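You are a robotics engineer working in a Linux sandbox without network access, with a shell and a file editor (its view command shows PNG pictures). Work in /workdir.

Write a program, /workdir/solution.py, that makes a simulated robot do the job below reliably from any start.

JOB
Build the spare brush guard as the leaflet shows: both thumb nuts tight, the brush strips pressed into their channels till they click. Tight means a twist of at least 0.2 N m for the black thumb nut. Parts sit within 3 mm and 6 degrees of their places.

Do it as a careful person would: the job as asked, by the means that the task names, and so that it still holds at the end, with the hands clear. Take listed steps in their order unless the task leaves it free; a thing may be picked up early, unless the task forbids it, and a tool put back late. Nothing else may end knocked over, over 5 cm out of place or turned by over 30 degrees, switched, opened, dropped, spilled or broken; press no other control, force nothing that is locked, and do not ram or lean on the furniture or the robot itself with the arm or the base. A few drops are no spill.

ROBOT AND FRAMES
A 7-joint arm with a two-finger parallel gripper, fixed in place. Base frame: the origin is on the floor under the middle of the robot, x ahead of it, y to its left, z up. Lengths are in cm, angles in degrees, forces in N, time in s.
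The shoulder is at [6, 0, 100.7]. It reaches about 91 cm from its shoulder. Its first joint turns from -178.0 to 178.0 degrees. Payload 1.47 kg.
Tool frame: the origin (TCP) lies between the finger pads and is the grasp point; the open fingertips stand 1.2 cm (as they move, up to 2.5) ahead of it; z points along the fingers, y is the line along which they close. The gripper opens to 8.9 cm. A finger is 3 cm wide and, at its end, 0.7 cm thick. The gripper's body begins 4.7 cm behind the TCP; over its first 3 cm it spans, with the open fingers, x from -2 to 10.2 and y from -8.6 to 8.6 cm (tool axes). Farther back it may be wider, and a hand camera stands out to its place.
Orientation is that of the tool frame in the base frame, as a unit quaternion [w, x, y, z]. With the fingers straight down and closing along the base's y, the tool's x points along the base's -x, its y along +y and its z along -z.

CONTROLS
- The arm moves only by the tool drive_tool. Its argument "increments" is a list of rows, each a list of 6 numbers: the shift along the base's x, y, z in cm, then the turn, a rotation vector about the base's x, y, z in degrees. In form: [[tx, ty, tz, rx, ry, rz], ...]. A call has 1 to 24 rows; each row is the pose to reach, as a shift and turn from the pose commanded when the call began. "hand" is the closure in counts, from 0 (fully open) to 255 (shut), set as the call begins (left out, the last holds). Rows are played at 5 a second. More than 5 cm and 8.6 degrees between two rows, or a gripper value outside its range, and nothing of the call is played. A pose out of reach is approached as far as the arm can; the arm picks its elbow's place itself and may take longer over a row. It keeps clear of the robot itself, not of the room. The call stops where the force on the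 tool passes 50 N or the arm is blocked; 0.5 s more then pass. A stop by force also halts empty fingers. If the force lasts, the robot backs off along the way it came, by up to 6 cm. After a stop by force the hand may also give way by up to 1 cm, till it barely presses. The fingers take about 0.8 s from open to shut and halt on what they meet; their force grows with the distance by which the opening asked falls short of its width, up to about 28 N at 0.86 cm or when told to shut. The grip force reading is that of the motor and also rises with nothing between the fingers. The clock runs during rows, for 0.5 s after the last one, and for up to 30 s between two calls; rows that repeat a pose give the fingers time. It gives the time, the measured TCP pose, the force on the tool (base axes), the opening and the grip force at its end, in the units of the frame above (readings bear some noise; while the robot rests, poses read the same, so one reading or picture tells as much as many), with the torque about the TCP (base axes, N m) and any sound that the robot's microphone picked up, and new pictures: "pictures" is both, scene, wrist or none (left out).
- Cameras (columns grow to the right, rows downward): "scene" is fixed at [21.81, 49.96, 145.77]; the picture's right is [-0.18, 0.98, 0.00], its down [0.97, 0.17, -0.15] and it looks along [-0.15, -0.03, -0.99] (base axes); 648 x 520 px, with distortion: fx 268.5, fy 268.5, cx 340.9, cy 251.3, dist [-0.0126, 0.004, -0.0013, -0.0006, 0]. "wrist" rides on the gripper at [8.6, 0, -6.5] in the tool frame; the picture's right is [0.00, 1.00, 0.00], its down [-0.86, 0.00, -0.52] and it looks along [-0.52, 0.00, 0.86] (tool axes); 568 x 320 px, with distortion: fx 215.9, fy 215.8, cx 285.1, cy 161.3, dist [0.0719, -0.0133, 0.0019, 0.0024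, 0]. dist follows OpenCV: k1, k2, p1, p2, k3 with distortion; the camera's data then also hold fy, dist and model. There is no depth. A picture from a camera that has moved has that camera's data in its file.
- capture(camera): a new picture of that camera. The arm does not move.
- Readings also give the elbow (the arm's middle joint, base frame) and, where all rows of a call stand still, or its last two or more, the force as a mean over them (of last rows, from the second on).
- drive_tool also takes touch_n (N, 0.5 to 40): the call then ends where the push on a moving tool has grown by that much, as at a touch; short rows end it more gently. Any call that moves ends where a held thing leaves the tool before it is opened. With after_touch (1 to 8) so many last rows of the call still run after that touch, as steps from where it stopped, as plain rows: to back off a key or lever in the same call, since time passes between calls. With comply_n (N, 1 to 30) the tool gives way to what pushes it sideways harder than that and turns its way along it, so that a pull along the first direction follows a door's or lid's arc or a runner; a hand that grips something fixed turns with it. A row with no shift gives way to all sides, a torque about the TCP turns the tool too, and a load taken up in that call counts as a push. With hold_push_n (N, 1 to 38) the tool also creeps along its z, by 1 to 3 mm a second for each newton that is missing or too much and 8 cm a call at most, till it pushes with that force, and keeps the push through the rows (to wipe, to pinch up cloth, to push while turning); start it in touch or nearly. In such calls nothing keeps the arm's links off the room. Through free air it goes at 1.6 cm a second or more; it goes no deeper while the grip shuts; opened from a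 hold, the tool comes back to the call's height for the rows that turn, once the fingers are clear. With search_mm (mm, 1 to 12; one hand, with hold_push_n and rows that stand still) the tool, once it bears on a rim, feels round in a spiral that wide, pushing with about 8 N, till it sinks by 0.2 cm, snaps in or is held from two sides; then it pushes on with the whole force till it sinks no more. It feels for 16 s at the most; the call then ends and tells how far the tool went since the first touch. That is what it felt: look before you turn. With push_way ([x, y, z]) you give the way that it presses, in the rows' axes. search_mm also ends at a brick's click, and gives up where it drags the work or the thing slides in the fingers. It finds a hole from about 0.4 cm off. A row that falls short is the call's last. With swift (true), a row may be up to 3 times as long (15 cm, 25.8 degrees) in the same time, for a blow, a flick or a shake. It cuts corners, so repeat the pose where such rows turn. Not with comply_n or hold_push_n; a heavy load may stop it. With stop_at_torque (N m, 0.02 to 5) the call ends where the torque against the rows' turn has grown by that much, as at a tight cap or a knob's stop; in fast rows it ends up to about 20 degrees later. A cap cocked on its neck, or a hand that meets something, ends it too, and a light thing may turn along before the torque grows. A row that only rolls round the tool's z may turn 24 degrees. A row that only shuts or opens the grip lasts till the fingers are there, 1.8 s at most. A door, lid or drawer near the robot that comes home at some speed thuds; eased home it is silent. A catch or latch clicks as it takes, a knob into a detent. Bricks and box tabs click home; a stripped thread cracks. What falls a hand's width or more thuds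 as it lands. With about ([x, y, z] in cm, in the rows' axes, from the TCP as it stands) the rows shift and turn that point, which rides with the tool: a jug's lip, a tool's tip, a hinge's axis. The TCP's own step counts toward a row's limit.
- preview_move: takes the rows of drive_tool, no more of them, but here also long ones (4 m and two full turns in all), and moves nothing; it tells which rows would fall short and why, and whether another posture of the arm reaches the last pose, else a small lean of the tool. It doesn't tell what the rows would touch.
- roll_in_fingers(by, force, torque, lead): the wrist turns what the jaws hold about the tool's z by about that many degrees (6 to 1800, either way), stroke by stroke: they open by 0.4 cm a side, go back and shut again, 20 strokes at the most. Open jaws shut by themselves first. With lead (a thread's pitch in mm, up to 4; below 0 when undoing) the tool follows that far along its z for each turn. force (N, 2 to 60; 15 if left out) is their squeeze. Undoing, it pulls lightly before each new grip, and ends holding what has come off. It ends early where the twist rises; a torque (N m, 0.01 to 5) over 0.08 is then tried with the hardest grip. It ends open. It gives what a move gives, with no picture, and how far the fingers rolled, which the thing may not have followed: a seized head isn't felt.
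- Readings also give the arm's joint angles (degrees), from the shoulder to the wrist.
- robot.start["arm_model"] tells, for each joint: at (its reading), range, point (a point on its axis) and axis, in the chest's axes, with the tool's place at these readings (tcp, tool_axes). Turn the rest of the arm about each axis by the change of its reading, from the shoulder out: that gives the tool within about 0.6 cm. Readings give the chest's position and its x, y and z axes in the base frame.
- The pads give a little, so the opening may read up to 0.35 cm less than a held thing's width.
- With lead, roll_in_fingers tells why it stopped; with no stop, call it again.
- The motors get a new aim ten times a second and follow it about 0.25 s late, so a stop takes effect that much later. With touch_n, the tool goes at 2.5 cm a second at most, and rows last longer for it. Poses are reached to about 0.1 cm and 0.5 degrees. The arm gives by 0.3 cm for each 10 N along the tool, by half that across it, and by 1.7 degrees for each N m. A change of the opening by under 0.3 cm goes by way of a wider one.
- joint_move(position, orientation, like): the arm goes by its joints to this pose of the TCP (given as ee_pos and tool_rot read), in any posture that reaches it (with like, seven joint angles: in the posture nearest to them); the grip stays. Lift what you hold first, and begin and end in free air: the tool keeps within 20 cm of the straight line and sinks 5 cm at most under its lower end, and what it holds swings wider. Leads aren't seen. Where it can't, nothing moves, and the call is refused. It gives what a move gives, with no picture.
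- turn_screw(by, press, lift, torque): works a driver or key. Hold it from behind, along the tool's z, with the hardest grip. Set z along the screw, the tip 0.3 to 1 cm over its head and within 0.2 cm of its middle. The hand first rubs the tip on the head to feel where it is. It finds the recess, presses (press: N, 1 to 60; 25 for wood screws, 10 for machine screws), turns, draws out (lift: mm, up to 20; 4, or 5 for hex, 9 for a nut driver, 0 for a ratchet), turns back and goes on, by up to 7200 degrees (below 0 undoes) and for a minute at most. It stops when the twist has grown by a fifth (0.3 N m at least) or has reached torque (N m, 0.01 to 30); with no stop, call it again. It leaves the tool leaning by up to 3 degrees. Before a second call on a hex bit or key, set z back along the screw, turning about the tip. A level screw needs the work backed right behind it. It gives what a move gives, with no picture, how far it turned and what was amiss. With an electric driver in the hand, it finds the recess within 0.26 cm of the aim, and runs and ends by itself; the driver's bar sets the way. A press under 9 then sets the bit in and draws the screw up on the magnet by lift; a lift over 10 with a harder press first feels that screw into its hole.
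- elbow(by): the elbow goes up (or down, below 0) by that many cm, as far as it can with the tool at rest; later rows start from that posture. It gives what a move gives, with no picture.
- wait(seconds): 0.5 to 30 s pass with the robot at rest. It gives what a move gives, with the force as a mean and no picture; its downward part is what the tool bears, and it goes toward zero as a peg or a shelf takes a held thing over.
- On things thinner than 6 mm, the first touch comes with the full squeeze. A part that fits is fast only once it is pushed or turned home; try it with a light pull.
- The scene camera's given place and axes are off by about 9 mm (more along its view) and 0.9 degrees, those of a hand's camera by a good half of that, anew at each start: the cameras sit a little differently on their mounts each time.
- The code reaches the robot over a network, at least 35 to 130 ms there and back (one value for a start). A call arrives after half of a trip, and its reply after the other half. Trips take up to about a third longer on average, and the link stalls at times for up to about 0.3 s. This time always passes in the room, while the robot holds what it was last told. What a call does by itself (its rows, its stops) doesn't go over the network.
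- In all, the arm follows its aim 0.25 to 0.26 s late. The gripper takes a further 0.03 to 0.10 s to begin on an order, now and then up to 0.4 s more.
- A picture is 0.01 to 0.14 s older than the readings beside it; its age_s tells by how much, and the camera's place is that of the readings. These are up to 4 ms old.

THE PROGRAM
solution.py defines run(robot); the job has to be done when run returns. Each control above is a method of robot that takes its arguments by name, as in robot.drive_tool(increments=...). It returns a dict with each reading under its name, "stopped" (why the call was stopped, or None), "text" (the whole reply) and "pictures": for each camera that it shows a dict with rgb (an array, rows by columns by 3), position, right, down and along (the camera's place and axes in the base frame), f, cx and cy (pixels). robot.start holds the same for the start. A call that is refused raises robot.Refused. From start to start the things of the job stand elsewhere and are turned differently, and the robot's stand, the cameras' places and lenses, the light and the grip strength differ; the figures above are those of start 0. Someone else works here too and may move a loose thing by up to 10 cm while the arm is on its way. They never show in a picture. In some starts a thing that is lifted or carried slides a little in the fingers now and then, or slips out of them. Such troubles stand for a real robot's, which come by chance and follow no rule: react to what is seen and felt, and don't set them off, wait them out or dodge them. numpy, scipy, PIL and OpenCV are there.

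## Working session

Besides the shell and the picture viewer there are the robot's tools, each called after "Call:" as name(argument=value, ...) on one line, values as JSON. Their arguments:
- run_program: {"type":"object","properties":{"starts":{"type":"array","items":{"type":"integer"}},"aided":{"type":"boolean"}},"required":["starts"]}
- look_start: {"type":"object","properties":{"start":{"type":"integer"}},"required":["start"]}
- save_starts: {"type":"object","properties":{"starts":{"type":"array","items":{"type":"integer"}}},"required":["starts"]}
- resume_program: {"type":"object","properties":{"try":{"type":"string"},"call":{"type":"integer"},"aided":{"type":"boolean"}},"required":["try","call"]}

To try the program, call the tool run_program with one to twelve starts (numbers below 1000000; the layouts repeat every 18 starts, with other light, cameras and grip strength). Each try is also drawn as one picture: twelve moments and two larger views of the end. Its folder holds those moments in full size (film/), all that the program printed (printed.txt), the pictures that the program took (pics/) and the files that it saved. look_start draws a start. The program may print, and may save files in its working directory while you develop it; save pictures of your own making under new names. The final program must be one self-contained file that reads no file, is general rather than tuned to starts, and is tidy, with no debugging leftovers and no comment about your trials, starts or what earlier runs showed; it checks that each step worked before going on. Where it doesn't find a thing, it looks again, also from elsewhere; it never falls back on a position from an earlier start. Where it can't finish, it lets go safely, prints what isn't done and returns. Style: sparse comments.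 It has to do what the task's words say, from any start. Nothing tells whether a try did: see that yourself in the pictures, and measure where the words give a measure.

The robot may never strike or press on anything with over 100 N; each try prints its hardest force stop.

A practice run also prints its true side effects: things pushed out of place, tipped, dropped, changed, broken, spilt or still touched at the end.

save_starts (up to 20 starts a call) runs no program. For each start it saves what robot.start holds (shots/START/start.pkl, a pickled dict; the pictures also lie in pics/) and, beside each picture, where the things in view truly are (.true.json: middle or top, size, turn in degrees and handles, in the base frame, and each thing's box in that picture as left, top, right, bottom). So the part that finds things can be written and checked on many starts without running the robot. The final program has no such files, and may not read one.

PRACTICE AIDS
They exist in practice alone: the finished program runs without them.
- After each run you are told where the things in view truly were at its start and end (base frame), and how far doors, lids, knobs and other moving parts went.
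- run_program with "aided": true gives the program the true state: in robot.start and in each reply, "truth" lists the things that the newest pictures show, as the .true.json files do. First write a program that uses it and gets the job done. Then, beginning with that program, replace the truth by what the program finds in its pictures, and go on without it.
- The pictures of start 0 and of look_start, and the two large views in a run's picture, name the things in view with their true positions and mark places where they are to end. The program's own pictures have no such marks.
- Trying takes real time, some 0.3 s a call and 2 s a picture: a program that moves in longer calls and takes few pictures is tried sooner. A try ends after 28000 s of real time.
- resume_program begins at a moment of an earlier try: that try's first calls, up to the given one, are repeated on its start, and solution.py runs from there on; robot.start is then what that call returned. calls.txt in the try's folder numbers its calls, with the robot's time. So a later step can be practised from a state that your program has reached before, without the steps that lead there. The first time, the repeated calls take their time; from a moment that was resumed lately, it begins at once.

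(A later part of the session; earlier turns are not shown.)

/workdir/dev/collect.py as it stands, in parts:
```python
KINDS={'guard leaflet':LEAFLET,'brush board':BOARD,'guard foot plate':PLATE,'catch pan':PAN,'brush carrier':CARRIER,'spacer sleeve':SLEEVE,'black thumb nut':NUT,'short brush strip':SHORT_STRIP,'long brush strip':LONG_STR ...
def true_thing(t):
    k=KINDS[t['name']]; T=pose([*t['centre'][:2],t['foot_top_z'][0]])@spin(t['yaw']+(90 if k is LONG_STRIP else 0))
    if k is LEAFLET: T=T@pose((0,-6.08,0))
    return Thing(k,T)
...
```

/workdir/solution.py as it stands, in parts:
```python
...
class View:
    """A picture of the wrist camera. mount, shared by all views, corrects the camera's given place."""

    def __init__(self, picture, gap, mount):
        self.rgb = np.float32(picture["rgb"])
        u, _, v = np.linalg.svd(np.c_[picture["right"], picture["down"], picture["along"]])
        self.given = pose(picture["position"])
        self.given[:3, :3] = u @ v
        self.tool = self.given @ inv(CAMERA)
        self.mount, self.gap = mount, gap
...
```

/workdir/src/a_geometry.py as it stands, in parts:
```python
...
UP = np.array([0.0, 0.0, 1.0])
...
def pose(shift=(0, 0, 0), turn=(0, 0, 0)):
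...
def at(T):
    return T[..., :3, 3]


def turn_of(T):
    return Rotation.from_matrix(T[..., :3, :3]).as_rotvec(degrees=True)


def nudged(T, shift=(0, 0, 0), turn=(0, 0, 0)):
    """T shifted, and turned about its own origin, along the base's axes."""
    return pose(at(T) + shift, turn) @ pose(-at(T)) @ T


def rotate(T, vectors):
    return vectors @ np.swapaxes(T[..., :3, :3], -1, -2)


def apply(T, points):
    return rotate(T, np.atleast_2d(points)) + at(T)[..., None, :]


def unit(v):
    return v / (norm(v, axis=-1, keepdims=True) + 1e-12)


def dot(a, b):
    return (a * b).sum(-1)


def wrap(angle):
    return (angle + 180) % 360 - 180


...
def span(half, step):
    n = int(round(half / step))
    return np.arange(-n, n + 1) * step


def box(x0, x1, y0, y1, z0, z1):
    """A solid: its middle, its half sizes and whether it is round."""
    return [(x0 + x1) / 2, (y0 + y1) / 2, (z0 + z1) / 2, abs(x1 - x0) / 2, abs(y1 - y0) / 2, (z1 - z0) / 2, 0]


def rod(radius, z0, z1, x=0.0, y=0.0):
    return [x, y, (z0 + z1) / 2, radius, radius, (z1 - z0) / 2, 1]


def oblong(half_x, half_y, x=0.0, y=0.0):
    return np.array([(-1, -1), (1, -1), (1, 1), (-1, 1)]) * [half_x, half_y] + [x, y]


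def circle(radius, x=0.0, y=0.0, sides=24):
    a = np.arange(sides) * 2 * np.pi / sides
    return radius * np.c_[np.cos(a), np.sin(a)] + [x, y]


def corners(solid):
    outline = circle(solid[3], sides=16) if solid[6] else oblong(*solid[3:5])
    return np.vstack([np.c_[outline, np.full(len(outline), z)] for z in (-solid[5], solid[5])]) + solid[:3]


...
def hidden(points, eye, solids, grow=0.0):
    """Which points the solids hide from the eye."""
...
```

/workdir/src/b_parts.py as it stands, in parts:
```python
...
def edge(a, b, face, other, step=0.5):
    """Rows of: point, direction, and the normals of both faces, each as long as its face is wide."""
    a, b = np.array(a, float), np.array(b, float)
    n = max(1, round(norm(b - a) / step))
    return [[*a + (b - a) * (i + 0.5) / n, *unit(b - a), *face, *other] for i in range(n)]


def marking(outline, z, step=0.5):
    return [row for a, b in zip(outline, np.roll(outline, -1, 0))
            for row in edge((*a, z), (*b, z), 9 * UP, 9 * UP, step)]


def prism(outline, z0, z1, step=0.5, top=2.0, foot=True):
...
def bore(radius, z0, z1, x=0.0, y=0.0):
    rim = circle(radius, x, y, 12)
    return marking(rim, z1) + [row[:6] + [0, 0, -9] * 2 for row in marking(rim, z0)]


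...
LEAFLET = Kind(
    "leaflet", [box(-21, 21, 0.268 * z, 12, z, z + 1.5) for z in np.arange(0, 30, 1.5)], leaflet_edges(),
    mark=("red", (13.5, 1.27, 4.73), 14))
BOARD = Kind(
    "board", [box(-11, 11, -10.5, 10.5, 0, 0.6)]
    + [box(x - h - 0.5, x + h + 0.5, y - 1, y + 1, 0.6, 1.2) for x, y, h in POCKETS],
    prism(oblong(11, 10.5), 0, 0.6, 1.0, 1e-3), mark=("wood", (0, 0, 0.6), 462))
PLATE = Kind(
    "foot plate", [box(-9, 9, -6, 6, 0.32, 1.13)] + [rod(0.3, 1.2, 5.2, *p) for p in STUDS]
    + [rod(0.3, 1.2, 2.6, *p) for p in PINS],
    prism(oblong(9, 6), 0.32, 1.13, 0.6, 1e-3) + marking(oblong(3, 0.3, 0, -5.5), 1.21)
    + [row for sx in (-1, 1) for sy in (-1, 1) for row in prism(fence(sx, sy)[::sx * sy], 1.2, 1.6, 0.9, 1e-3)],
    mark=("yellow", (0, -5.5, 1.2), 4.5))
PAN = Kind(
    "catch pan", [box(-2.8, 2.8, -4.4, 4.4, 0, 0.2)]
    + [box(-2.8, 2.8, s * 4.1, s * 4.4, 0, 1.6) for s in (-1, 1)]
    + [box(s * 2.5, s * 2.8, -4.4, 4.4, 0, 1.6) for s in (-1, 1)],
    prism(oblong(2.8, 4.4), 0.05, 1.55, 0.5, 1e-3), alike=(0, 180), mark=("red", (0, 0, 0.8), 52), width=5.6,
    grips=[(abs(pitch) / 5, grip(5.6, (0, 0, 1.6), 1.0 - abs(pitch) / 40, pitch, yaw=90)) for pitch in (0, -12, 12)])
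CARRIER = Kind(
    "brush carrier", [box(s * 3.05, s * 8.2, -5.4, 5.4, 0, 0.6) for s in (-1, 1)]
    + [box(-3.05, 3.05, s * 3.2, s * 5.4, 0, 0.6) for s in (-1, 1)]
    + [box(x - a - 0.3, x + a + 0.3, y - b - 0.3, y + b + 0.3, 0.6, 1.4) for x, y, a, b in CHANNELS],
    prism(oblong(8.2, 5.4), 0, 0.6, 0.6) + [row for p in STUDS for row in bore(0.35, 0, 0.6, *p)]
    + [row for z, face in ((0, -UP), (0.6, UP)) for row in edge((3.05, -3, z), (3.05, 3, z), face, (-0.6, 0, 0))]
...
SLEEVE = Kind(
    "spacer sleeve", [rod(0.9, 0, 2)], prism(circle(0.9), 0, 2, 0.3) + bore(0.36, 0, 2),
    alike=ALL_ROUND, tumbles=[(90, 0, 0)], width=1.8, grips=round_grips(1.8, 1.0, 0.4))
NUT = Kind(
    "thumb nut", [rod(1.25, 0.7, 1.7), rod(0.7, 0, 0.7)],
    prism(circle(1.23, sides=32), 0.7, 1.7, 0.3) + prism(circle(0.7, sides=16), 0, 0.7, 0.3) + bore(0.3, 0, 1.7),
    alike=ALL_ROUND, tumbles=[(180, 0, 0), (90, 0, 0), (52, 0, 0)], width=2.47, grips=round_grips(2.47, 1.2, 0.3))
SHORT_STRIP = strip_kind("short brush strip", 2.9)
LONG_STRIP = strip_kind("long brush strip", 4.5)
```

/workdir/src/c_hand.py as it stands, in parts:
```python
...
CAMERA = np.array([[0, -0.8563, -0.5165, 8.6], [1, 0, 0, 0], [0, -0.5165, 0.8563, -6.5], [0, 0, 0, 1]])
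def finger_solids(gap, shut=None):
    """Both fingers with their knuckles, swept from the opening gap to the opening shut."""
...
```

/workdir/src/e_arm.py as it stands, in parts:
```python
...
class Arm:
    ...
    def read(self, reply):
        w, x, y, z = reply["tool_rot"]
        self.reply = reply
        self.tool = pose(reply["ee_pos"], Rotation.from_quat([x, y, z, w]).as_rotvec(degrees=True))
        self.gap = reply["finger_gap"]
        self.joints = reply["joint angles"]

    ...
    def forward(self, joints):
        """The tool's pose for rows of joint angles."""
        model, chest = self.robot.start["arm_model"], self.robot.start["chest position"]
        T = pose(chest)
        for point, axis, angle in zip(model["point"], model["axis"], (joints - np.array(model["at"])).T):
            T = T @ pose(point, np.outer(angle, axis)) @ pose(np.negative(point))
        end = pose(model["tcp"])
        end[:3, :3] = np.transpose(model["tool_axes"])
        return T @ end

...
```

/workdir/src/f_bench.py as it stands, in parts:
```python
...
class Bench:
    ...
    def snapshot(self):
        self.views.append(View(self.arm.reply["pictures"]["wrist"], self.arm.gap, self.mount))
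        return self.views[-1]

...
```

View /workdir/pics/a.png

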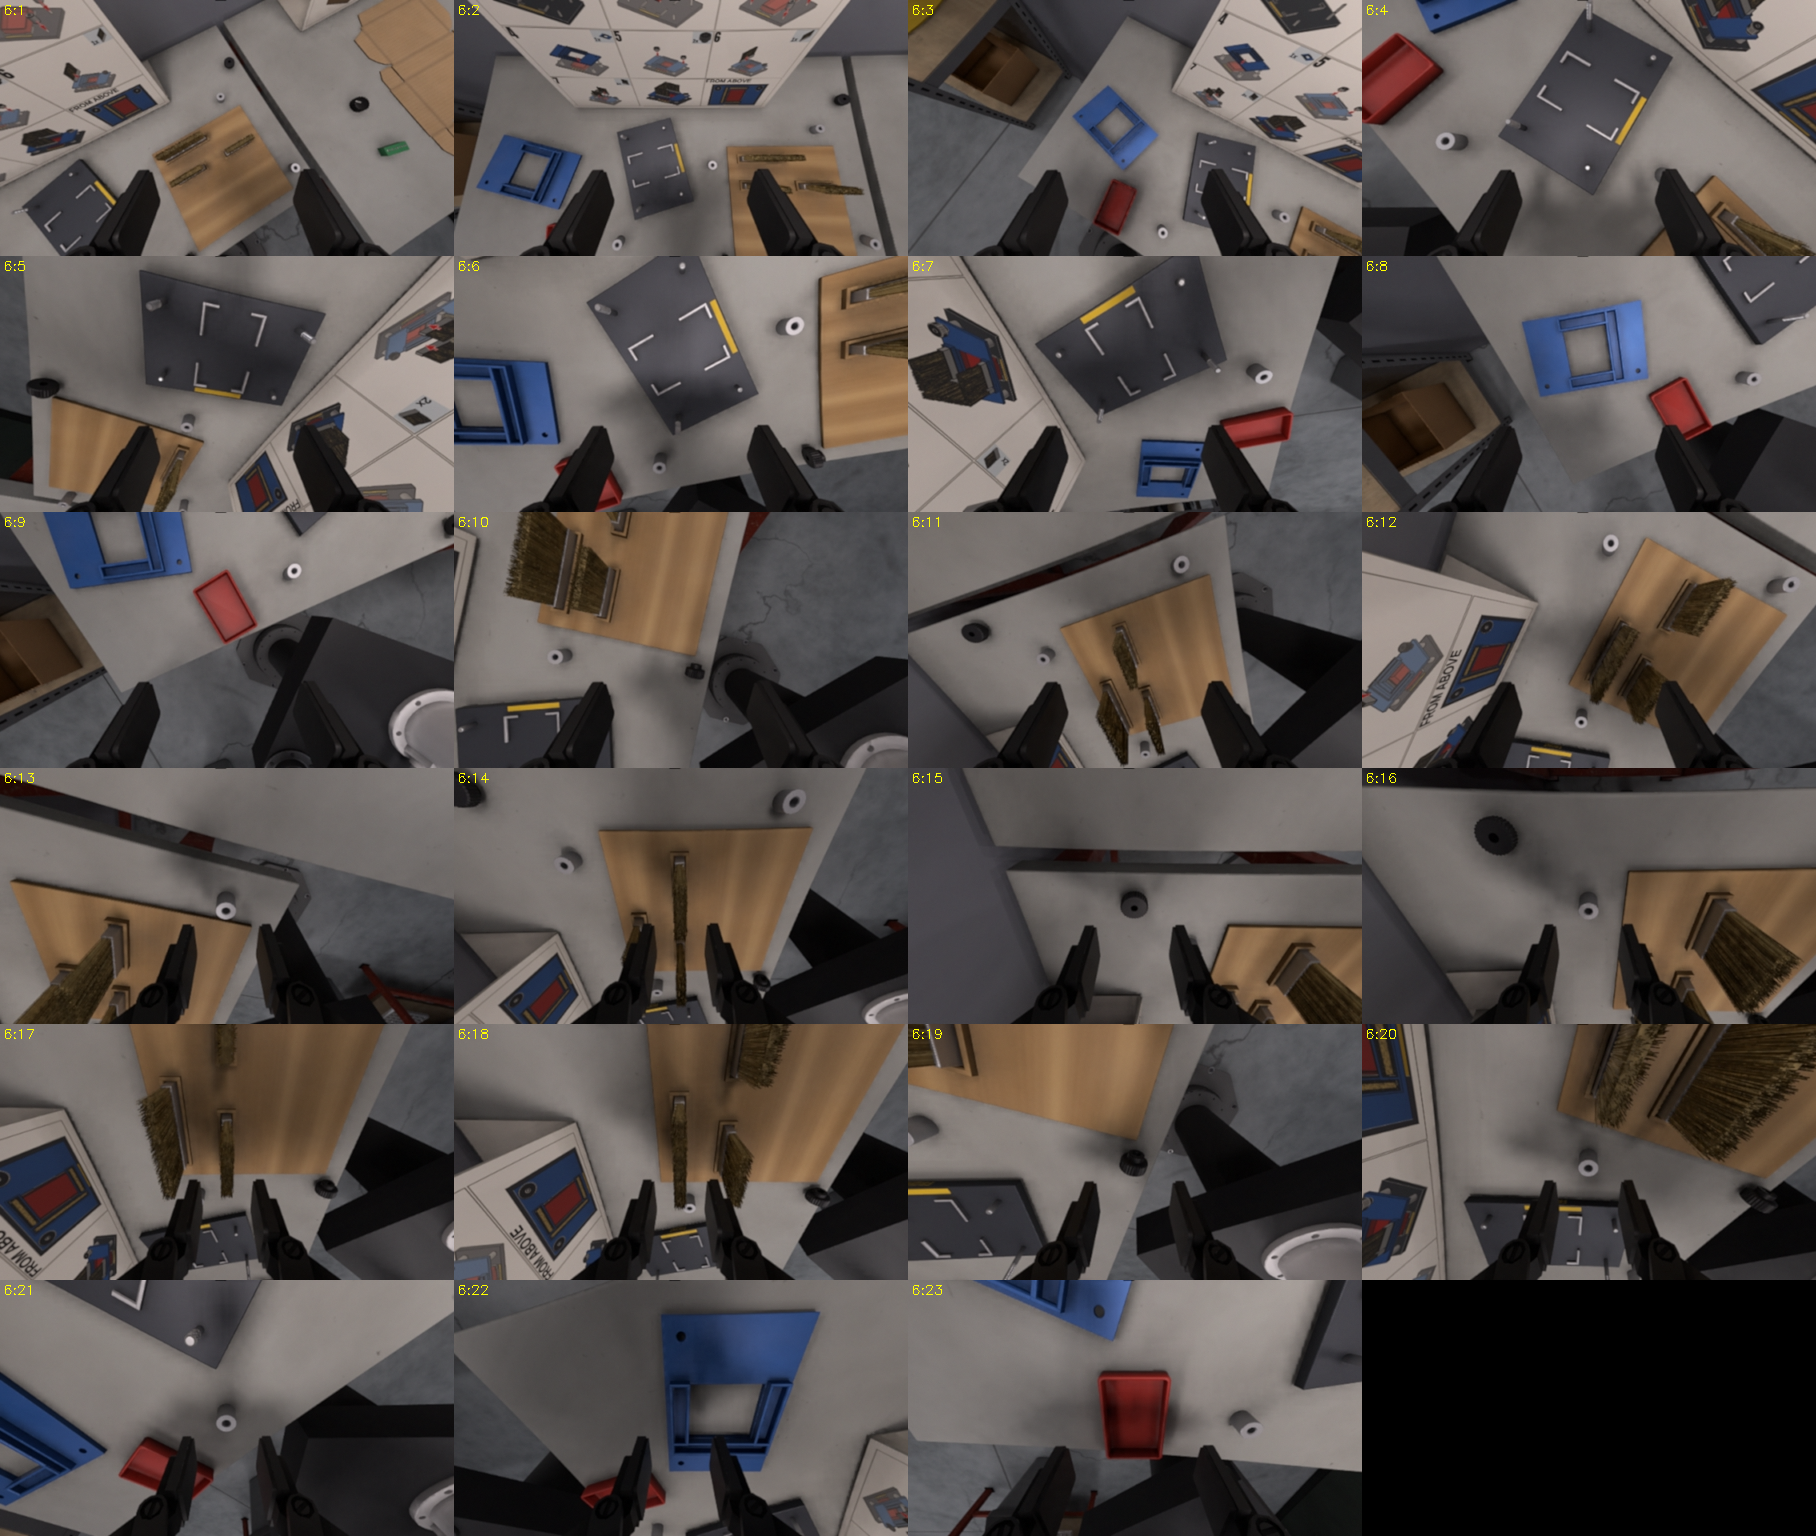

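```bash
cd /workdir/src
cat > d_vision.py <<'E'
# ---------------------------------------------------------------- seeing

def sample(image, pixels, how=cv2.INTER_LINEAR):
    maps = np.float32(pixels).reshape(len(pixels), -1, 2)
    return cv2.remap(image, maps, None, how).reshape(pixels.shape[:-1] + image.shape[2:])


def blur(image, sigma):
    return cv2.GaussianBlur(image, (0, 0), sigma)


def gradient_products(image):
    dx, dy = (cv2.Sobel(image, cv2.CV_32F, *order, scale=1 / 8) for order in ((1, 0), (0, 1)))
    return (dx * dx).mean(2), (dy * dy).mean(2), (dx * dy).mean(2)


class View:
    """A picture of the wrist camera. mount, shared by all views, corrects the camera's given place."""

    def __init__(self, picture, gap, mount):
        self.rgb = np.float32(picture["rgb"])
        self.focal = np.array([picture["f"], picture.get("fy", picture["f"])])
        self.centre = np.array([picture["cx"], picture["cy"]])
        self.distortion = picture.get("dist", np.zeros(5))
        u, _, v = np.linalg.svd(np.c_[picture["right"], picture["down"], picture["along"]])
        self.given = pose(picture["position"])
        self.given[:3, :3] = u @ v
        self.tool = self.given @ inv(CAMERA)
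        self.mount, self.gap = mount, gap
        xx, yy, xy = gradient_products(blur(self.rgb, 0.7))
        self.grain = float(np.sqrt(np.median(xx + yy)))
        self.ridges = np.dstack([xx - yy, 2 * xy]) / (xx + yy + 3 + 4 * self.grain ** 2)[..., None]
        self.mask_hand(0.7 if np.allclose(mount, np.eye(4)) else 0.1)

    def mask_hand(self, margin):
        self.clear = np.zeros(self.rgb.shape[:2], np.uint8)
        self.clear[5:-5, 5:-5] = 1
        for solid in finger_solids(self.gap)[:-2]:
            pixels = self.project(apply(self.tool, corners(np.add(solid, [0, 0, 0, margin, margin, margin, 0]))))
            cv2.fillConvexPoly(self.clear, cv2.convexHull(np.int32(pixels)), 0)

    @property
    def camera(self):
        return self.given @ self.mount

    def project(self, points):
        camera = self.camera
        local = (points - at(camera)) @ camera[:3, :3]
        flat = local[..., :2] / np.maximum(local[..., 2:], 0.4 * norm(local[..., :2], axis=-1, keepdims=True))
        x, y = flat[..., 0], flat[..., 1]
        k1, k2, p1, p2, k3 = self.distortion
        r = x * x + y * y
        gain = 1 + r * (k1 + r * (k2 + r * k3))
        return self.centre + self.focal * np.stack(
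            [x * gain + 2 * p1 * x * y + p2 * (r + 2 * x * x), y * gain + p1 * (r + 2 * y * y) + 2 * p2 * x * y], -1)

    def shows(self, points, blockers=()):
        eye = at(self.camera)
        seen = sample(self.clear, self.project(points), cv2.INTER_NEAREST) > 0
        for thing in blockers:
            back = inv(thing.pose)
            seen &= ~hidden(apply(back, points), apply(back, eye)[0], thing.kind.solids, -0.03)
        return seen

    def in_line(self, point, radius, things):
        """The things that might hide something near the point."""
        ray = at(self.camera) - point
        return [t for t in things if t.kind is not LEAFLET and norm(
            t.middle - point - ray * np.clip((t.middle - point) @ ray / (ray @ ray), 0, 1)) < radius + t.kind.radius]

    def edges(self, kind, T, blockers=()):
        """The visible edge points of a thing at T, their pixels, normals there, and pixels per shift."""
        eye = apply(inv(T), at(self.camera))[0]
        rays = eye - kind.edges[:, :3]
        one, other = (self.focal[0] * dot(rays, kind.edges[:, i:i + 3]) / dot(rays, rays) for i in (6, 9))
        rows = kind.edges[(one * other < 0) | (np.minimum(one, other) > 3)]
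        rows = rows[~hidden(rows[:, :3], eye, kind.solids, -0.06)]
        if len(rows):
            rows = rows[self.shows(apply(T, rows[:, :3]), blockers)]
        points = apply(T, rows[:, :3])
        pixels = self.project(points[:, None] + 0.01 * np.eye(4, 3, -1))
        slopes = (pixels[:, 1:] - pixels[:, :1]) / 0.01
        along = unit(np.einsum("ni,nij->nj", rotate(T, rows[:, 3:6]), slopes))
        return points, pixels[:, 0], along[:, ::-1] * [-1, 1], slopes

    def evidence(self, kind, T, shifts, blockers=()):
        """For each shift of a thing at T, how much the picture's edges speak for it."""
        points, pixels, normals, slopes = self.edges(kind, T, blockers)
        if not len(points):
            return np.zeros(len(shifts))
        doubled = np.c_[normals[:, 0] ** 2 - normals[:, 1] ** 2, 2 * normals.prod(1)]
        return np.einsum("nsj,nj->s", sample(self.ridges, pixels[:, None] + shifts @ slopes), doubled) - 0.3 * len(points)

    def nearest_edges(self, pixels, normals, reach):
        """How far along its normal each pixel is from an edge that runs the same way; nan if there is none."""
        steps = span(reach + 1.5, 0.5)
        line = pixels[:, None] + normals[:, None] * steps[:, None]
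        along = 0.9 * (normals[:, ::-1] * [-1, 1])[:, None]
        left, right = (sample(self.rgb, line + side * along, cv2.INTER_CUBIC) for side in (-1, 1))
        profile = (left + right) / 2
        across = norm(profile[:, 3:] - profile[:, :-3], axis=2) / 2.6
        skew = norm((left - right)[:, 2:-3] + (left - right)[:, 3:-2], axis=2) / 6.2
        before, peak, after = across[:, :-2], across[:, 1:-1], across[:, 2:]
        places = steps[2:-3] + 0.25 + 0.25 * (before - after) / np.minimum(before - 2 * peak + after, -1e-6)
        valid = (peak >= before) & (peak > after) & (peak > 1.2 + 2 * self.grain) & (peak > 1.5 * skew)
        best = (valid * np.sqrt(peak) / (1 + (places / reach) ** 2)).argmax(1)[:, None]
        return np.take_along_axis(np.where(valid, places, np.nan), best, 1)[:, 0]

    def colour(self, name):
        hue, saturation, value = cv2.split(cv2.cvtColor(blur(self.rgb, 0.8), cv2.COLOR_RGB2HSV))
        middle, width, least = COLOURS[name]
        return np.float32((abs(wrap(hue - middle)) < width) & (saturation > least) & (value > 25))


COLOURS = {"red": (0, 13, 0.36), "blue": (217, 16, 0.38), "yellow": (47, 12, 0.45), "wood": (33, 14, 0.33)}


def freedom(level=0.0, height=0.0, tilt=0.0, yaw=0.0):
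    """How far a thing may be from its estimate: columns of shifts and turns along the base's axes."""
    return np.diag([level, level, height, tilt, tilt, yaw]).astype(float)


def fit(things, views, freedoms, others=(), reaches=(3, 2, 1.5, 1.5), calibrate=False):
    """Moves the things, and perhaps the camera's mount, till their edges match the pictures.

    Gives for each thing the share of its visible edge points that match, and their number."""
    n = 6 * len(things)
    moved = np.zeros(n + 6)
    blockers = [[v.in_line(t.middle, t.kind.radius, [o for o in others if o is not t]) for v in views] for t in things]
    for reach in reaches:
        rows, misses, owners, counts = [np.zeros((0, n + 6))], [[]], [[]], np.zeros(len(things))
        for (i, thing), (k, view) in itertools.product(enumerate(things), enumerate(views)):
            points, pixels, normals, slopes = view.edges(thing.kind, thing.pose, blockers[i][k])
            if not len(points):
                continue
            miss = view.nearest_edges(pixels, normals, reach)
            pull = np.einsum("nij,nj->ni", slopes, normals)
            row = np.zeros((len(points), n + 6))
            row[:, 6 * i:6 * i + 6] = np.c_[pull, np.radians(np.cross(points - at(thing.pose), pull))] @ freedoms[i]
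            if calibrate:
                axes = view.camera[:3, :3]
                row[:, n:] = -np.c_[pull @ axes, np.radians(np.cross(points - at(view.camera), pull)) @ axes]
            found = np.isfinite(miss)
            rows.append(row[found])
            misses.append(miss[found])
            owners.append(np.full(found.sum(), i))
            counts[i] += len(points)
        rows, misses, owners = np.vstack(rows), np.concatenate(misses), np.concatenate(owners)
        step = np.zeros(n + 6)
        for scale in (1, 0.5, 0.3, 0.3):
            weighted = rows.T / (1 + ((misses - rows @ step) / (scale * reach)) ** 2)
            step = np.linalg.solve(weighted @ rows + np.eye(n + 6), weighted @ misses - moved)
        moved += step
        for i, thing in enumerate(things):
            thing.pose = nudged(thing.pose, *np.split(freedoms[i] @ step[6 * i:6 * i + 6], 2))
        if calibrate:
            views[0].mount[:] = views[0].mount @ pose(*np.split(step[n:], 2))
    hits = np.bincount(owners[abs(misses - rows @ step) < 0.9].astype(int), minlength=len(things))
    return hits / np.maximum(counts, 1), counts
E
cd ..; cat > dev/data.py <<'E'
import glob,pickle,sys,types
import numpy as np
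np.set_printoptions(precision=2,suppress=True,linewidth=190)
for f in sorted(glob.glob('/workdir/src/[a-z]_*.py')): exec(compile(open(f).read(),f,'exec'))
exec(open('/workdir/dev/collect.py').read().split('def job')[0])
SETS={int(f.split('start')[1].split('/')[0]):f for f in sorted(glob.glob('/workdir/runs/01[2-4]_start*/log.pkl'))}
def load(i,mount=None):
    L=[o for _,_,o in pickle.load(open(SETS.get(i,i),'rb')) if o['pictures']]
    mount=np.eye(4) if mount is None else mount
    V=[View(o['pictures']['wrist'],o['finger_gap'],mount) for o in L]
    T={}
    for o,v in zip(L,V):
        v.o=o
        for t in o.get('truth',[]):
            if t['name'] in KINDS and not any(k[0]==t['name'] and norm(np.subtract(k[1],t['centre']))<.5 for k in T):
                T[(t['name'],tuple(t['centre']))]=th=true_thing(t); th.true=t
    return V,list(T.values())
def draw(v,things,s=3,others=(),crop=None):
    im=cv2.resize((255*(v.rgb[...,::-1]/255)**.75).astype('uint8'),None,fx=s,fy=s,interpolation=cv2.INTER_CUBIC)
    for t in things:
        P,uv,n,_=v.edges(t.kind,t.pose,[o for o in others if o is not t and o.kind is not LEAFLET])
        if not len(P): continue
        m=v.nearest_edges(uv,n,1.5)
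        for p,d in zip(uv,m): cv2.circle(im,tuple(np.int32(((p+.5)*s-.5)*16)),14,(0,255,0) if abs(d)<.9 else (0,0,255),-1,cv2.LINE_AA,4)
    if crop:
        c=(v.project(things[0].middle)+.5)*s; im=cv2.getRectSubPix(im,crop,tuple(map(float,c)))
    return im
def tile(A,cols,labels=None,out='a'):
    A=list(A)
    for a,l in zip(A,labels or []): cv2.putText(a,str(l),(2,12),0,.42,(0,255,255))
    while len(A)%cols: A.append(A[0]*0)
    cv2.imwrite(f'/workdir/pics/{out}.png',np.vstack([np.hstack(A[i:i+cols]) for i in range(0,len(A),cols)]))
def err(t,T0): return np.r_[at(t.pose)-at(T0),turn_of(t.pose@inv(T0))[2]]
E
cat > dev/t4.py <<'E'
from data import *
M={}
for i in sorted(SETS):
    V,T=load(i); g=lambda k:[t for t in T if t.kind is k][0]
    P0={t:t.pose for t in T}
    p=g(PLATE); q,n=fit([p],V[1:8],[freedom(2,1,0,3)],reaches=(12,9,6,4,3,2,1.5,1.5),calibrate=True)
    m=V[0].mount; m1=m.copy()
    for v in V: v.mask_hand(.1)
    print(i,q,n,err(p,P0[p]),at(m),turn_of(m),'grain',round(V[3].grain,2))
    B=[g(k) for k in (PLATE,CARRIER,PAN,BOARD,LEAFLET)]
    q,n=fit(B,V[1:],[freedom(2,1,0,3)]*5,T,reaches=(4,3,2,1.5,1.5),calibrate=True)
    print('     ',q,'dz',np.array([err(t,P0[t])[2] for t in B]),'dm',at(m)-at(m1),turn_of(m)-turn_of(m1))
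    M[i]=m,[t.pose for t in T]
pickle.dump(M,open('../data/mounts.pkl','wb'))
E
cd dev; time python t4.py
```

```text
0 [0.9] [1033.] [-0.02  0.05 -0.   -0.4 ] [-0.01 -0.2  -0.06] [ 0.04 -0.52 -0.12] grain 0.84
      [0.89 0.89 0.82 0.9  0.98] dz [-0.   -0.01  0.01 -0.06 -0.14] dm [ 0.05  0.03 -0.  ] [ 0.07 -0.09 -0.06]
2 [0.91] [1164.] [-0.01 -0.01  0.   -0.4 ] [-0.21  0.4   0.02] [-0.04  0.22 -0.19] grain 0.84
      [0.88 0.82 0.66 0.88 0.96] dz [-0.01 -0.02 -0.06 -0.07 -0.09] dm [0.01 0.01 0.02] [ 0.04 -0.03  0.01]
3 [0.91] [1072.] [ 0.03 -0.01 -0.06  0.06] [-0.13  0.07 -0.15] [-0.87  0.54  0.35] grain 0.82
      [0.88 0.91 0.77 0.93 0.99] dz [-0.03 -0.01 -0.01 -0.06 -0.13] dm [ 0.    0.05 -0.04] [ 0.09  0.01 -0.03]
4 [0.91] [1150.] [ 0.01  0.09  0.03 -0.06] [ 0.16  0.07 -0.38] [-0.2   0.35 -0.31] grain 0.87
      [0.88 0.92 0.75 0.92 0.96] dz [ 0.04  0.05  0.06 -0.02 -0.06] dm [-0.01  0.   -0.01] [0.   0.02 0.03]
5 [0.9] [1166.] [-0.07  0.01 -0.03 -0.2 ] [0.26 0.55 0.26] [-0.11 -0.21  0.15] grain 0.81
      [0.9  0.91 0.75 0.89 0.96] dz [-0.02 -0.03  0.01 -0.04 -0.13] dm [-0.02 -0.   -0.02] [ 0.01  0.05 -0.01]
6 [0.92] [1011.] [ 0.08  0.04  0.02 -0.32] [-0.07 -0.2  -0.32] [-0.39  0.95  0.18] grain 0.87
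      [0.87 0.84 0.61 0.85 0.97] dz [ 0.06  0.07  0.11  0.02 -0.06] dm [ 0.01  0.02 -0.03] [ 0.03 -0.02  0.02]
9 [0.91] [1253.] [ 0.04 -0.07 -0.   -0.14] [ 0.09  0.59 -0.28] [-0.11  0.13 -0.75] grain 0.95
      [0.88 0.87 0.64 0.91 0.96] dz [-0.06 -0.09 -0.05 -0.09 -0.22] dm [-0.01 -0.06  0.05] [-0.08  0.02 -0.02]
11 [0.9] [1228.] [-0.02 -0.03 -0.02 -0.13] [ 0.42 -0.37  0.55] [-0.14  0.47  0.28] grain 0.84
      [0.87 0.85 0.68 0.92 0.98] dz [-0.05 -0.05 -0.1  -0.11 -0.22] dm [-0.01 -0.03  0.03] [-0.04  0.02  0.02]
12 [0.91] [1212.] [ 0.05  0.01  0.02 -0.09] [-0.03  0.17 -1.13] [ 0.17  0.39 -0.51] grain 0.84
      [0.85 0.9  0.62 0.92 0.95] dz [ 0.02 -0.    0.06 -0.03 -0.08] dm [-0.02 -0.01  0.01] [-0.02  0.04 -0.01]
13 [0.92] [935.] [-0.05 -0.05  0.02  0.12] [-0.03 -0.28  0.03] [-0.07  0.13 -0.11] grain 0.85
      [0.85 0.86 0.71 0.95 0.98] dz [-0.    0.01 -0.03 -0.05 -0.13] dm [0.01 0.01 0.02] [ 0.02 -0.05 -0.02]
15 [0.88] [1272.] [-0.03  0.03  0.   -0.36] [-0.31 -0.51 -0.08] [ 0.3  -0.33  0.21] grain 0.91
      [0.88 0.87 0.77 0.89 0.95] dz [-0.02 -0.04 -0.03 -0.07 -0.14] dm [-0.01  0.01  0.03] [ 0.04  0.   -0.02]
17 [0.92] [1223.] [0.08 0.03 0.08 0.05] [ 0.24 -0.2   0.6 ] [-0.25 -0.03 -0.5 ] grain 0.71
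      [0.89 0.86 0.66 0.93 0.96] dz [ 0.07  0.08  0.14  0.01 -0.02] dm [0.01 0.01 0.  ] [ 0.04 -0.02  0.01]
real	0m12.543s
user	0m18.708s
sys	0m0.187s
```

```bash
cd /workdir/dev; cat > t5.py <<'E'
from data import *
M=pickle.load(open('../data/mounts.pkl','rb'))
i=4
V,T=load(i,M[i][0]); g=lambda k:[t for t in T if t.kind is k][0]
for t,P in zip(T,M[i][1]): t.pose=P
A=[draw(V[4],[g(PLATE)],2.4,T,(620,460)),draw(V[2],[g(LEAFLET),g(BOARD)],1.3,T,(620,460))]
for v in V:
    n=v.o['note']
    if n and n[1] in('catch pan','brush carrier','long brush strip'):
        t=min(T,key=lambda t:norm(at(t.pose)-at(n[2]))); print(n[1],fit([t],[v],[freedom(1,0,0,3)],T)); A.append(draw(v,[t],2.4 if 'carr' in n[1] else 3.6,T,(620,460)))
t=g(LONG_STRIP); A.append(draw(V[10],[t],3.6,T,(620,460)))
tile(A,3)
E
python t5.py
```

```text
(no output)
```

View /workdir/pics/a.png

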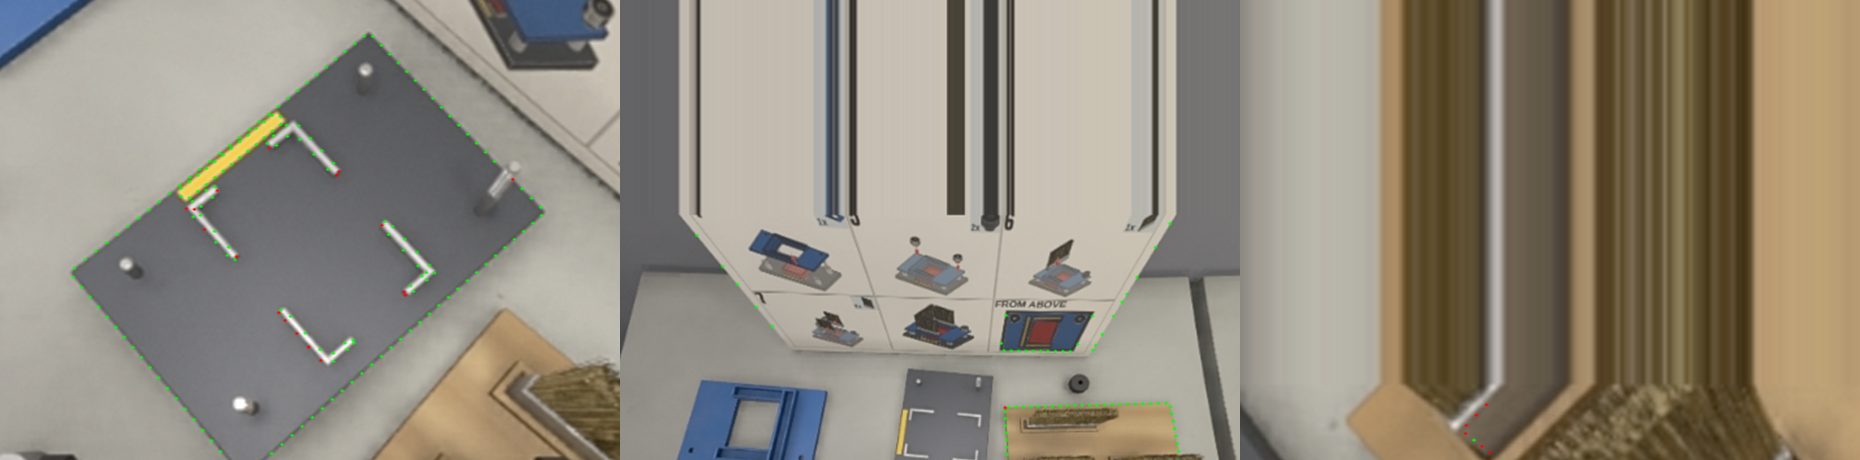

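```bash
cd /workdir/dev; python - <<'E'
s=open('data.py').read()
s=s.replace("""    L=[o for _,_,o in pickle.load(open(SETS.get(i,i),'rb')) if o['pictures']]
""","""    L=[];note=None
    for k,(_,_,o) in enumerate(pickle.load(open(SETS.get(i,i),'rb'))):
        note=o['note'] or note; o['call']=k
        if o['pictures']: o['note']=note; note=None; L.append(o)
""").replace("im=cv2.getRectSubPix(im,crop,tuple(map(float,c)))","im=cv2.warpAffine(im,np.array([[1,0,crop[0]//2-int(c[0])],[0,1,crop[1]//2-int(c[1])]],float),crop)")
open('data.py','w').write(s)
E
sed -i 's/V\[10\]/V[12]/' t5.py; python t5.py
```

```text
long brush strip (array([0.91]), array([11.]))
brush carrier (array([0.86]), array([166.]))
catch pan (array([0.84]), array([64.]))
```

View /workdir/pics/a.png

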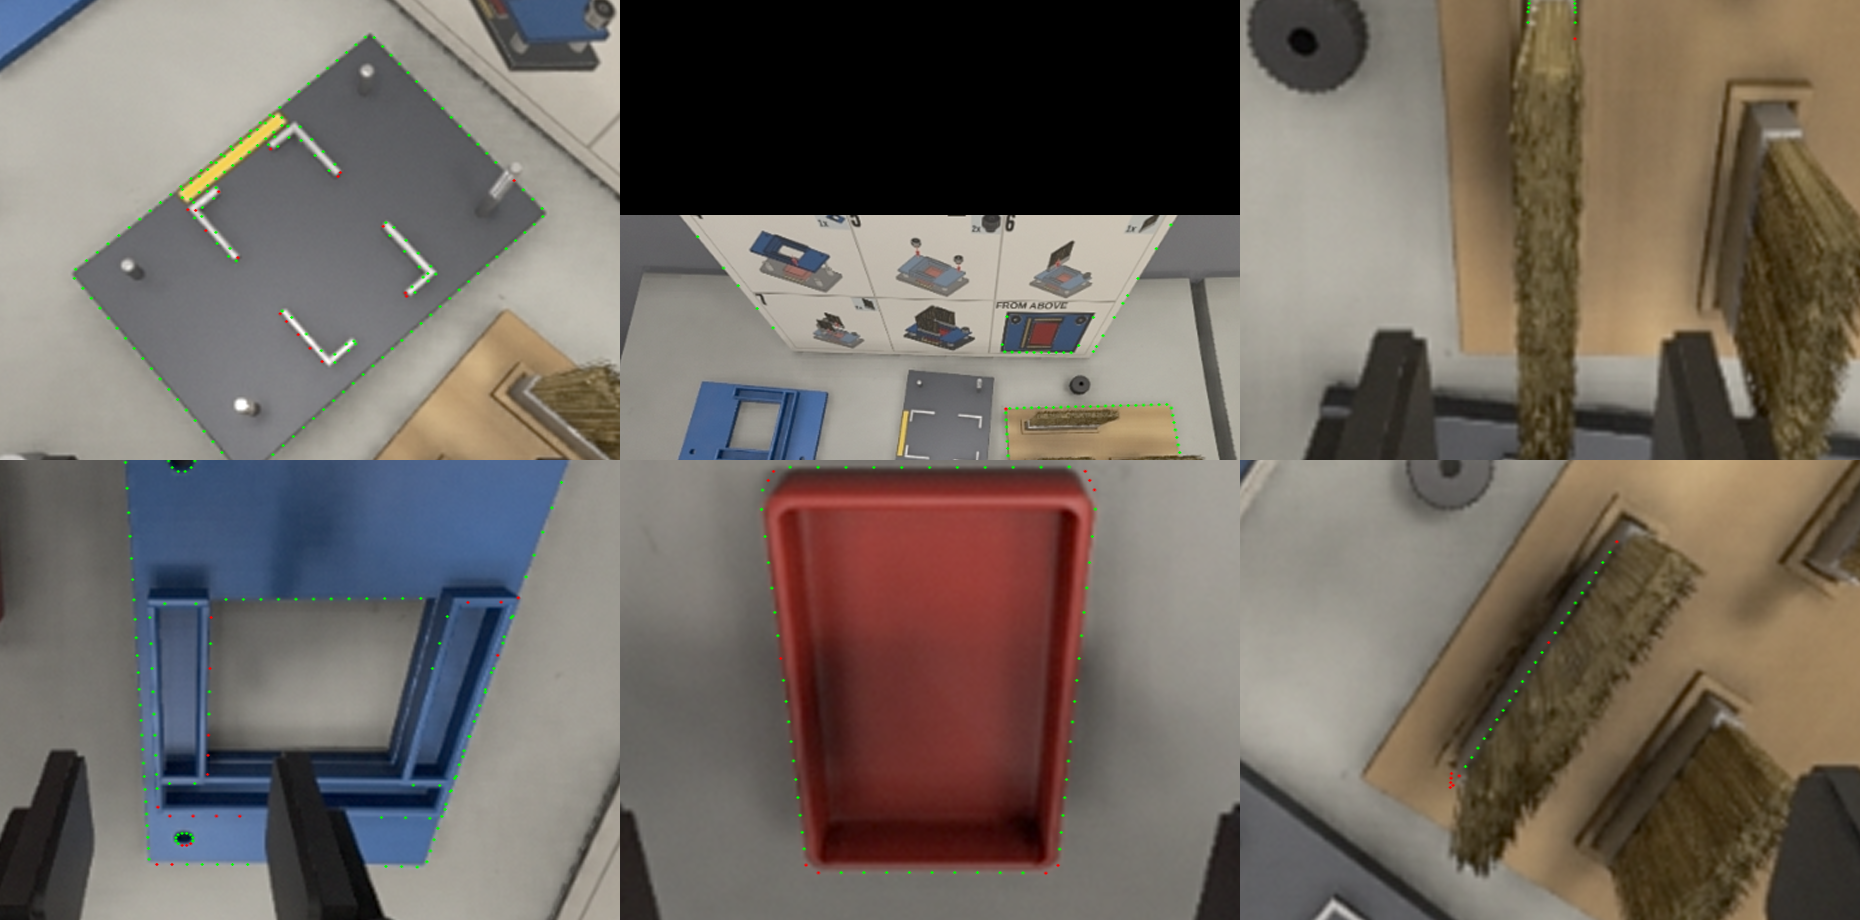

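```bash
cd /workdir/dev; cat > dims.py <<'E'
from data import *
import data
from scipy.spatial import cKDTree
M=pickle.load(open('../data/mounts.pkl','rb'))
D=[]
for i in sorted(SETS):
    V,T=load(i,M[i][0]); V=V[1:]
    for v in V: v.ridges=None
    for t,P in zip(T,M[i][1]): z=t.pose[2,3]; t.pose=P; t.pose[2,3]=z
    fit([t for t in T if t.kind in(PLATE,CARRIER)],V,[freedom(1,0,0,1)]*2,T,reaches=(1.5,1.5),calibrate=True)
    D.append((V,T)); M[i]=V[0].mount,[t.pose for t in T]
pickle.dump(M,open('../data/mounts.pkl','wb'))
def rounded(a,b,c): return np.array([(-a+c,-b),(a-c,-b),(a,-b+c),(a,b-c),(a-c,b),(-a+c,b),(-a,b-c),(-a,-b+c)])
def dims(kind,build,far=32,**p):
    x=np.array(list(p.values()),float)
    for reach in (3,2,1.5):
        so,ed=build(*x); kind.edges=np.array(ed); kind.solids=np.array(so) if so else kind.solids
        dE=np.array([(np.array(build(*(x+1e-5*e))[1])[:,:3]-kind.edges[:,:3])/1e-5 for e in np.eye(len(x))]); tree=cKDTree(kind.edges[:,:3]); J=[];R=[];Q=[]
        for V,T in D:
            for t in T:
                if t.kind is not kind or t.true['tilt']>1: continue
                W=[v for v in V if norm(at(v.camera)-t.middle)<far]
                Q.append(fit([t],W,[freedom(.2,0,0,1)],T,reaches=(reach,))[0][0])
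                for v in W:
                    P,uv,n,sl=v.edges(kind,t.pose,v.in_line(t.middle,kind.radius,[o for o in T if o is not t]))
                    if not len(P): continue
                    m=v.nearest_edges(uv,n,reach); k=tree.query(apply(inv(t.pose),P))[1]; ok=np.isfinite(m)
                    J.append(np.einsum('pni,nij,nj->np',rotate(t.pose,dE[:,k]),sl,n)[ok]); R.append(m[ok])
        J=np.vstack(J);R=np.concatenate(R); s=np.zeros(len(x))
        for sc in (1,.5,.3,.3): w=J.T/(1+((R-J@s)/(sc*reach))**2); s=np.linalg.solve(w@J+100*np.eye(len(x)),w@R)
        x+=s
    print(kind.name,dict(zip(p,x.round(3).tolist())),'q',np.percentile(Q,[0,50,100]))
def fen(a,b,c,d,s,t): return np.array([(s,b),(a,b),(a,t),(c,t),(c,d),(s,d)])
dims(PLATE,lambda W,H,z0,z1,a,b,c,d,s,t,h,yy,yz:([box(-W,W,-H,H,z0,z1)],prism(oblong(W,H),z0,z1,.6,1e-3)+marking(oblong(3,.3,0,yy),yz)+[r for sx in(-1,1) for sy in(-1,1) for r in prism((fen(a,b,c,d,s,t)*[sx,sy])[::sx*sy],1.2,h,.9,1e-3)]),W=9,H=6,z0=.32,z1=1.13,a=2.95,b=4.55,c=3.2,d=4.8,s=1.61,t=1.61,h=1.6,yy=-5.5,yz=1.21)
dims(PAN,lambda W,H,c,z0,z1:([box(-W+.1,W-.1,-H+.1,H-.1,z0,z1)],prism(rounded(W,H,c),z0,z1,.5,1e-3)),W=2.8,H=4.4,c=.31,z0=.15,z1=1.5)
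dims(CARRIER,lambda W,H,z0,h,r,hx,hy,wx,a,b,y,x,c,d,zt:(None,prism(oblong(W,H),z0,h,.6)+[q for s in(-1,1) for q in bore(r,0,h,s*hx,hy)]+[q for z,f in((z0,-UP),(h,UP)) for q in edge((wx,-3,z),(wx,3,z),f,(-.6,0,0))]+[q for o in((a,b,0,y),(a,b,0,-y),(c,d,x,0)) for q in prism(oblong(*o),.6,zt,.8,.3,False)]),W=8.2,H=5.4,z0=0,h=.6,r=.35,hx=6.8,hy=4,wx=3.05,a=3.25,b=.85,y=4.05,x=-3.85,c=.85,d=4.9,zt=1.4)
dims(BOARD,lambda W,H,z0,z1,a,b,x,y,c,x2,y2,zt:(None,prism(oblong(W,H),z0,z1,1,1e-3)+[q for o in((a,b,x,y),(a,b,-x,y),(c,b,x2,y2)) for q in prism(oblong(*o),.6,zt,.5,.6,False)]),W=11,H=10.5,z0=0,z1=.6,a=3.45,b=1,x=5.5,y=2.5,c=5.05,x2=-4,y2=7.8,zt=1.2)
dims(SLEEVE,lambda r,z0,z1,b,zb:([rod(r,z0,z1)],prism(circle(r),z0,z1,.3)+bore(b,0,zb)),r=.9,z0=0,z1=2,b=.36,zb=2)
dims(NUT,lambda r,z0,z1,b,zb,h:([rod(r,z0,z1),rod(h,0,.7)],prism(circle(r,sides=32),z0,z1,.3)+prism(circle(h,sides=16),0,.7,.3)+bore(b,0,zb)),r=1.23,z0=.7,z1=1.7,b=.3,zb=1.7,h=.7)
for k,h in((SHORT_STRIP,2.9),(LONG_STRIP,4.5)):
    dims(k,lambda a,b,z,c,d,zt:([box(-a,a,-b,b,0,z),box(-c,c,-d,d,z,zt)],prism(oblong(a,b),0,z,.35,1)+prism(oblong(c,d),2.2,zt,1,1e-3)),a=h,b=.5,z=2,c=h,d=.4,zt=6.4)
E
time python dims.py
```

```text
foot plate {'W': 8.997, 'H': 6.002, 'z0': 0.292, 'z1': 1.139, 'a': 2.96, 'b': 4.561, 'c': 3.141, 'd': 4.737, 's': 1.621, 't': 1.615, 'h': 1.642, 'yy': -5.498, 'yz': 1.227} q [0.87 0.9  0.93]
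catch pan {'W': 2.799, 'H': 4.387, 'c': 0.273, 'z0': 0.169, 'z1': 1.52} q [0.82 0.94 0.99]
brush carrier {'W': 8.184, 'H': 5.402, 'z0': 0.035, 'h': 0.588, 'r': 0.356, 'hx': 6.798, 'hy': 4.003, 'wx': 3.012, 'a': 3.333, 'b': 0.822, 'y': 4.09, 'x': -3.782, 'c': 0.724, 'd': 4.93, 'zt': 1.403} q [0.85 0.9  0.93]
board {'W': 11.027, 'H': 10.527, 'z0': 0.146, 'z1': 0.506, 'a': 3.499, 'b': 0.97, 'x': 5.506, 'y': 2.514, 'c': 5.097, 'x2': -4.013, 'y2': 7.812, 'zt': 1.182} q [0.78 0.84 0.9 ]
spacer sleeve {'r': 0.884, 'z0': 0.029, 'z1': 1.98, 'b': 0.345, 'zb': 1.951} q [0.83 0.93 0.97]
thumb nut {'r': 1.255, 'z0': 0.713, 'z1': 1.607, 'b': 0.312, 'zb': 1.711, 'h': 0.743} q [0.86 0.9  0.95]
short brush strip {'a': 2.931, 'b': 0.517, 'z': 2.067, 'c': 2.856, 'd': 0.462, 'zt': 6.456} q [0.48 0.58 0.72]
long brush strip {'a': 4.551, 'b': 0.498, 'z': 1.97, 'c': 4.469, 'd': 0.411, 'zt': 6.664} q [0.6  0.65 0.73]
real	0m15.620s
user	0m15.579s
sys	0m0.956s
```

```bash
cd /workdir/dev; cat > t6.py <<'E'
from data import *
M=pickle.load(open('../data/mounts.pkl','rb'))
s=80; acc={}
jobs={'car':(CARRIER,1.4,(-5.6,4.4),(-5.6,5.6)),'brd':(BOARD,1.2,(-10,3),(-1,10.2))}
for i in sorted(SETS):
    V,T=load(i,M[i][0])
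    for t,P in zip(T,M[i][1]): t.pose=P
    for name,(k,z,xr,yr) in jobs.items():
        t=[t for t in T if t.kind is k][0]
        x,y=np.meshgrid(np.arange(xr[0],xr[1],1/s),yr[1]-np.arange(896)/s); P=apply(t.pose,np.stack([x,y,x*0+z],-1))
        for v in V[1:]:
            d=at(v.camera)-P.mean((0,1))
            if norm(d)>26 or unit(d)[2]<.8: continue
            uv=v.project(P); w=np.float32(sample(v.clear,uv,0))[...,None]/norm(d)**4
            a=acc.setdefault(name,[0,0]); a[0]+=w*sample(v.rgb,uv,2); a[1]+=w
A=[]
for name,(k,z,xr,yr) in jobs.items():
    im=np.float32(acc[name][0]/(acc[name][1]+1e-12)); im=np.clip(1.4*im+1.5*(im-blur(im,12)),0,255).astype('uint8')[...,::-1].copy()
    for X in range(int(xr[0]),int(xr[1])+1):
        cv2.putText(im,str(X),(int((X-xr[0])*s)-6,12),0,.45,(0,0,255))
        for Y in range(int(yr[0]),int(yr[1])+1):
            cv2.drawMarker(im,(round((X-xr[0])*s),round((yr[1]-Y)*s)),(0,0,255),0,7); cv2.putText(im,str(Y),(0,int((yr[1]-Y)*s)+4),0,.45,(0,0,255))
    A.append(im)
tile([np.hstack(A)],1)
E
python t6.py
```

```text
(no output)
```

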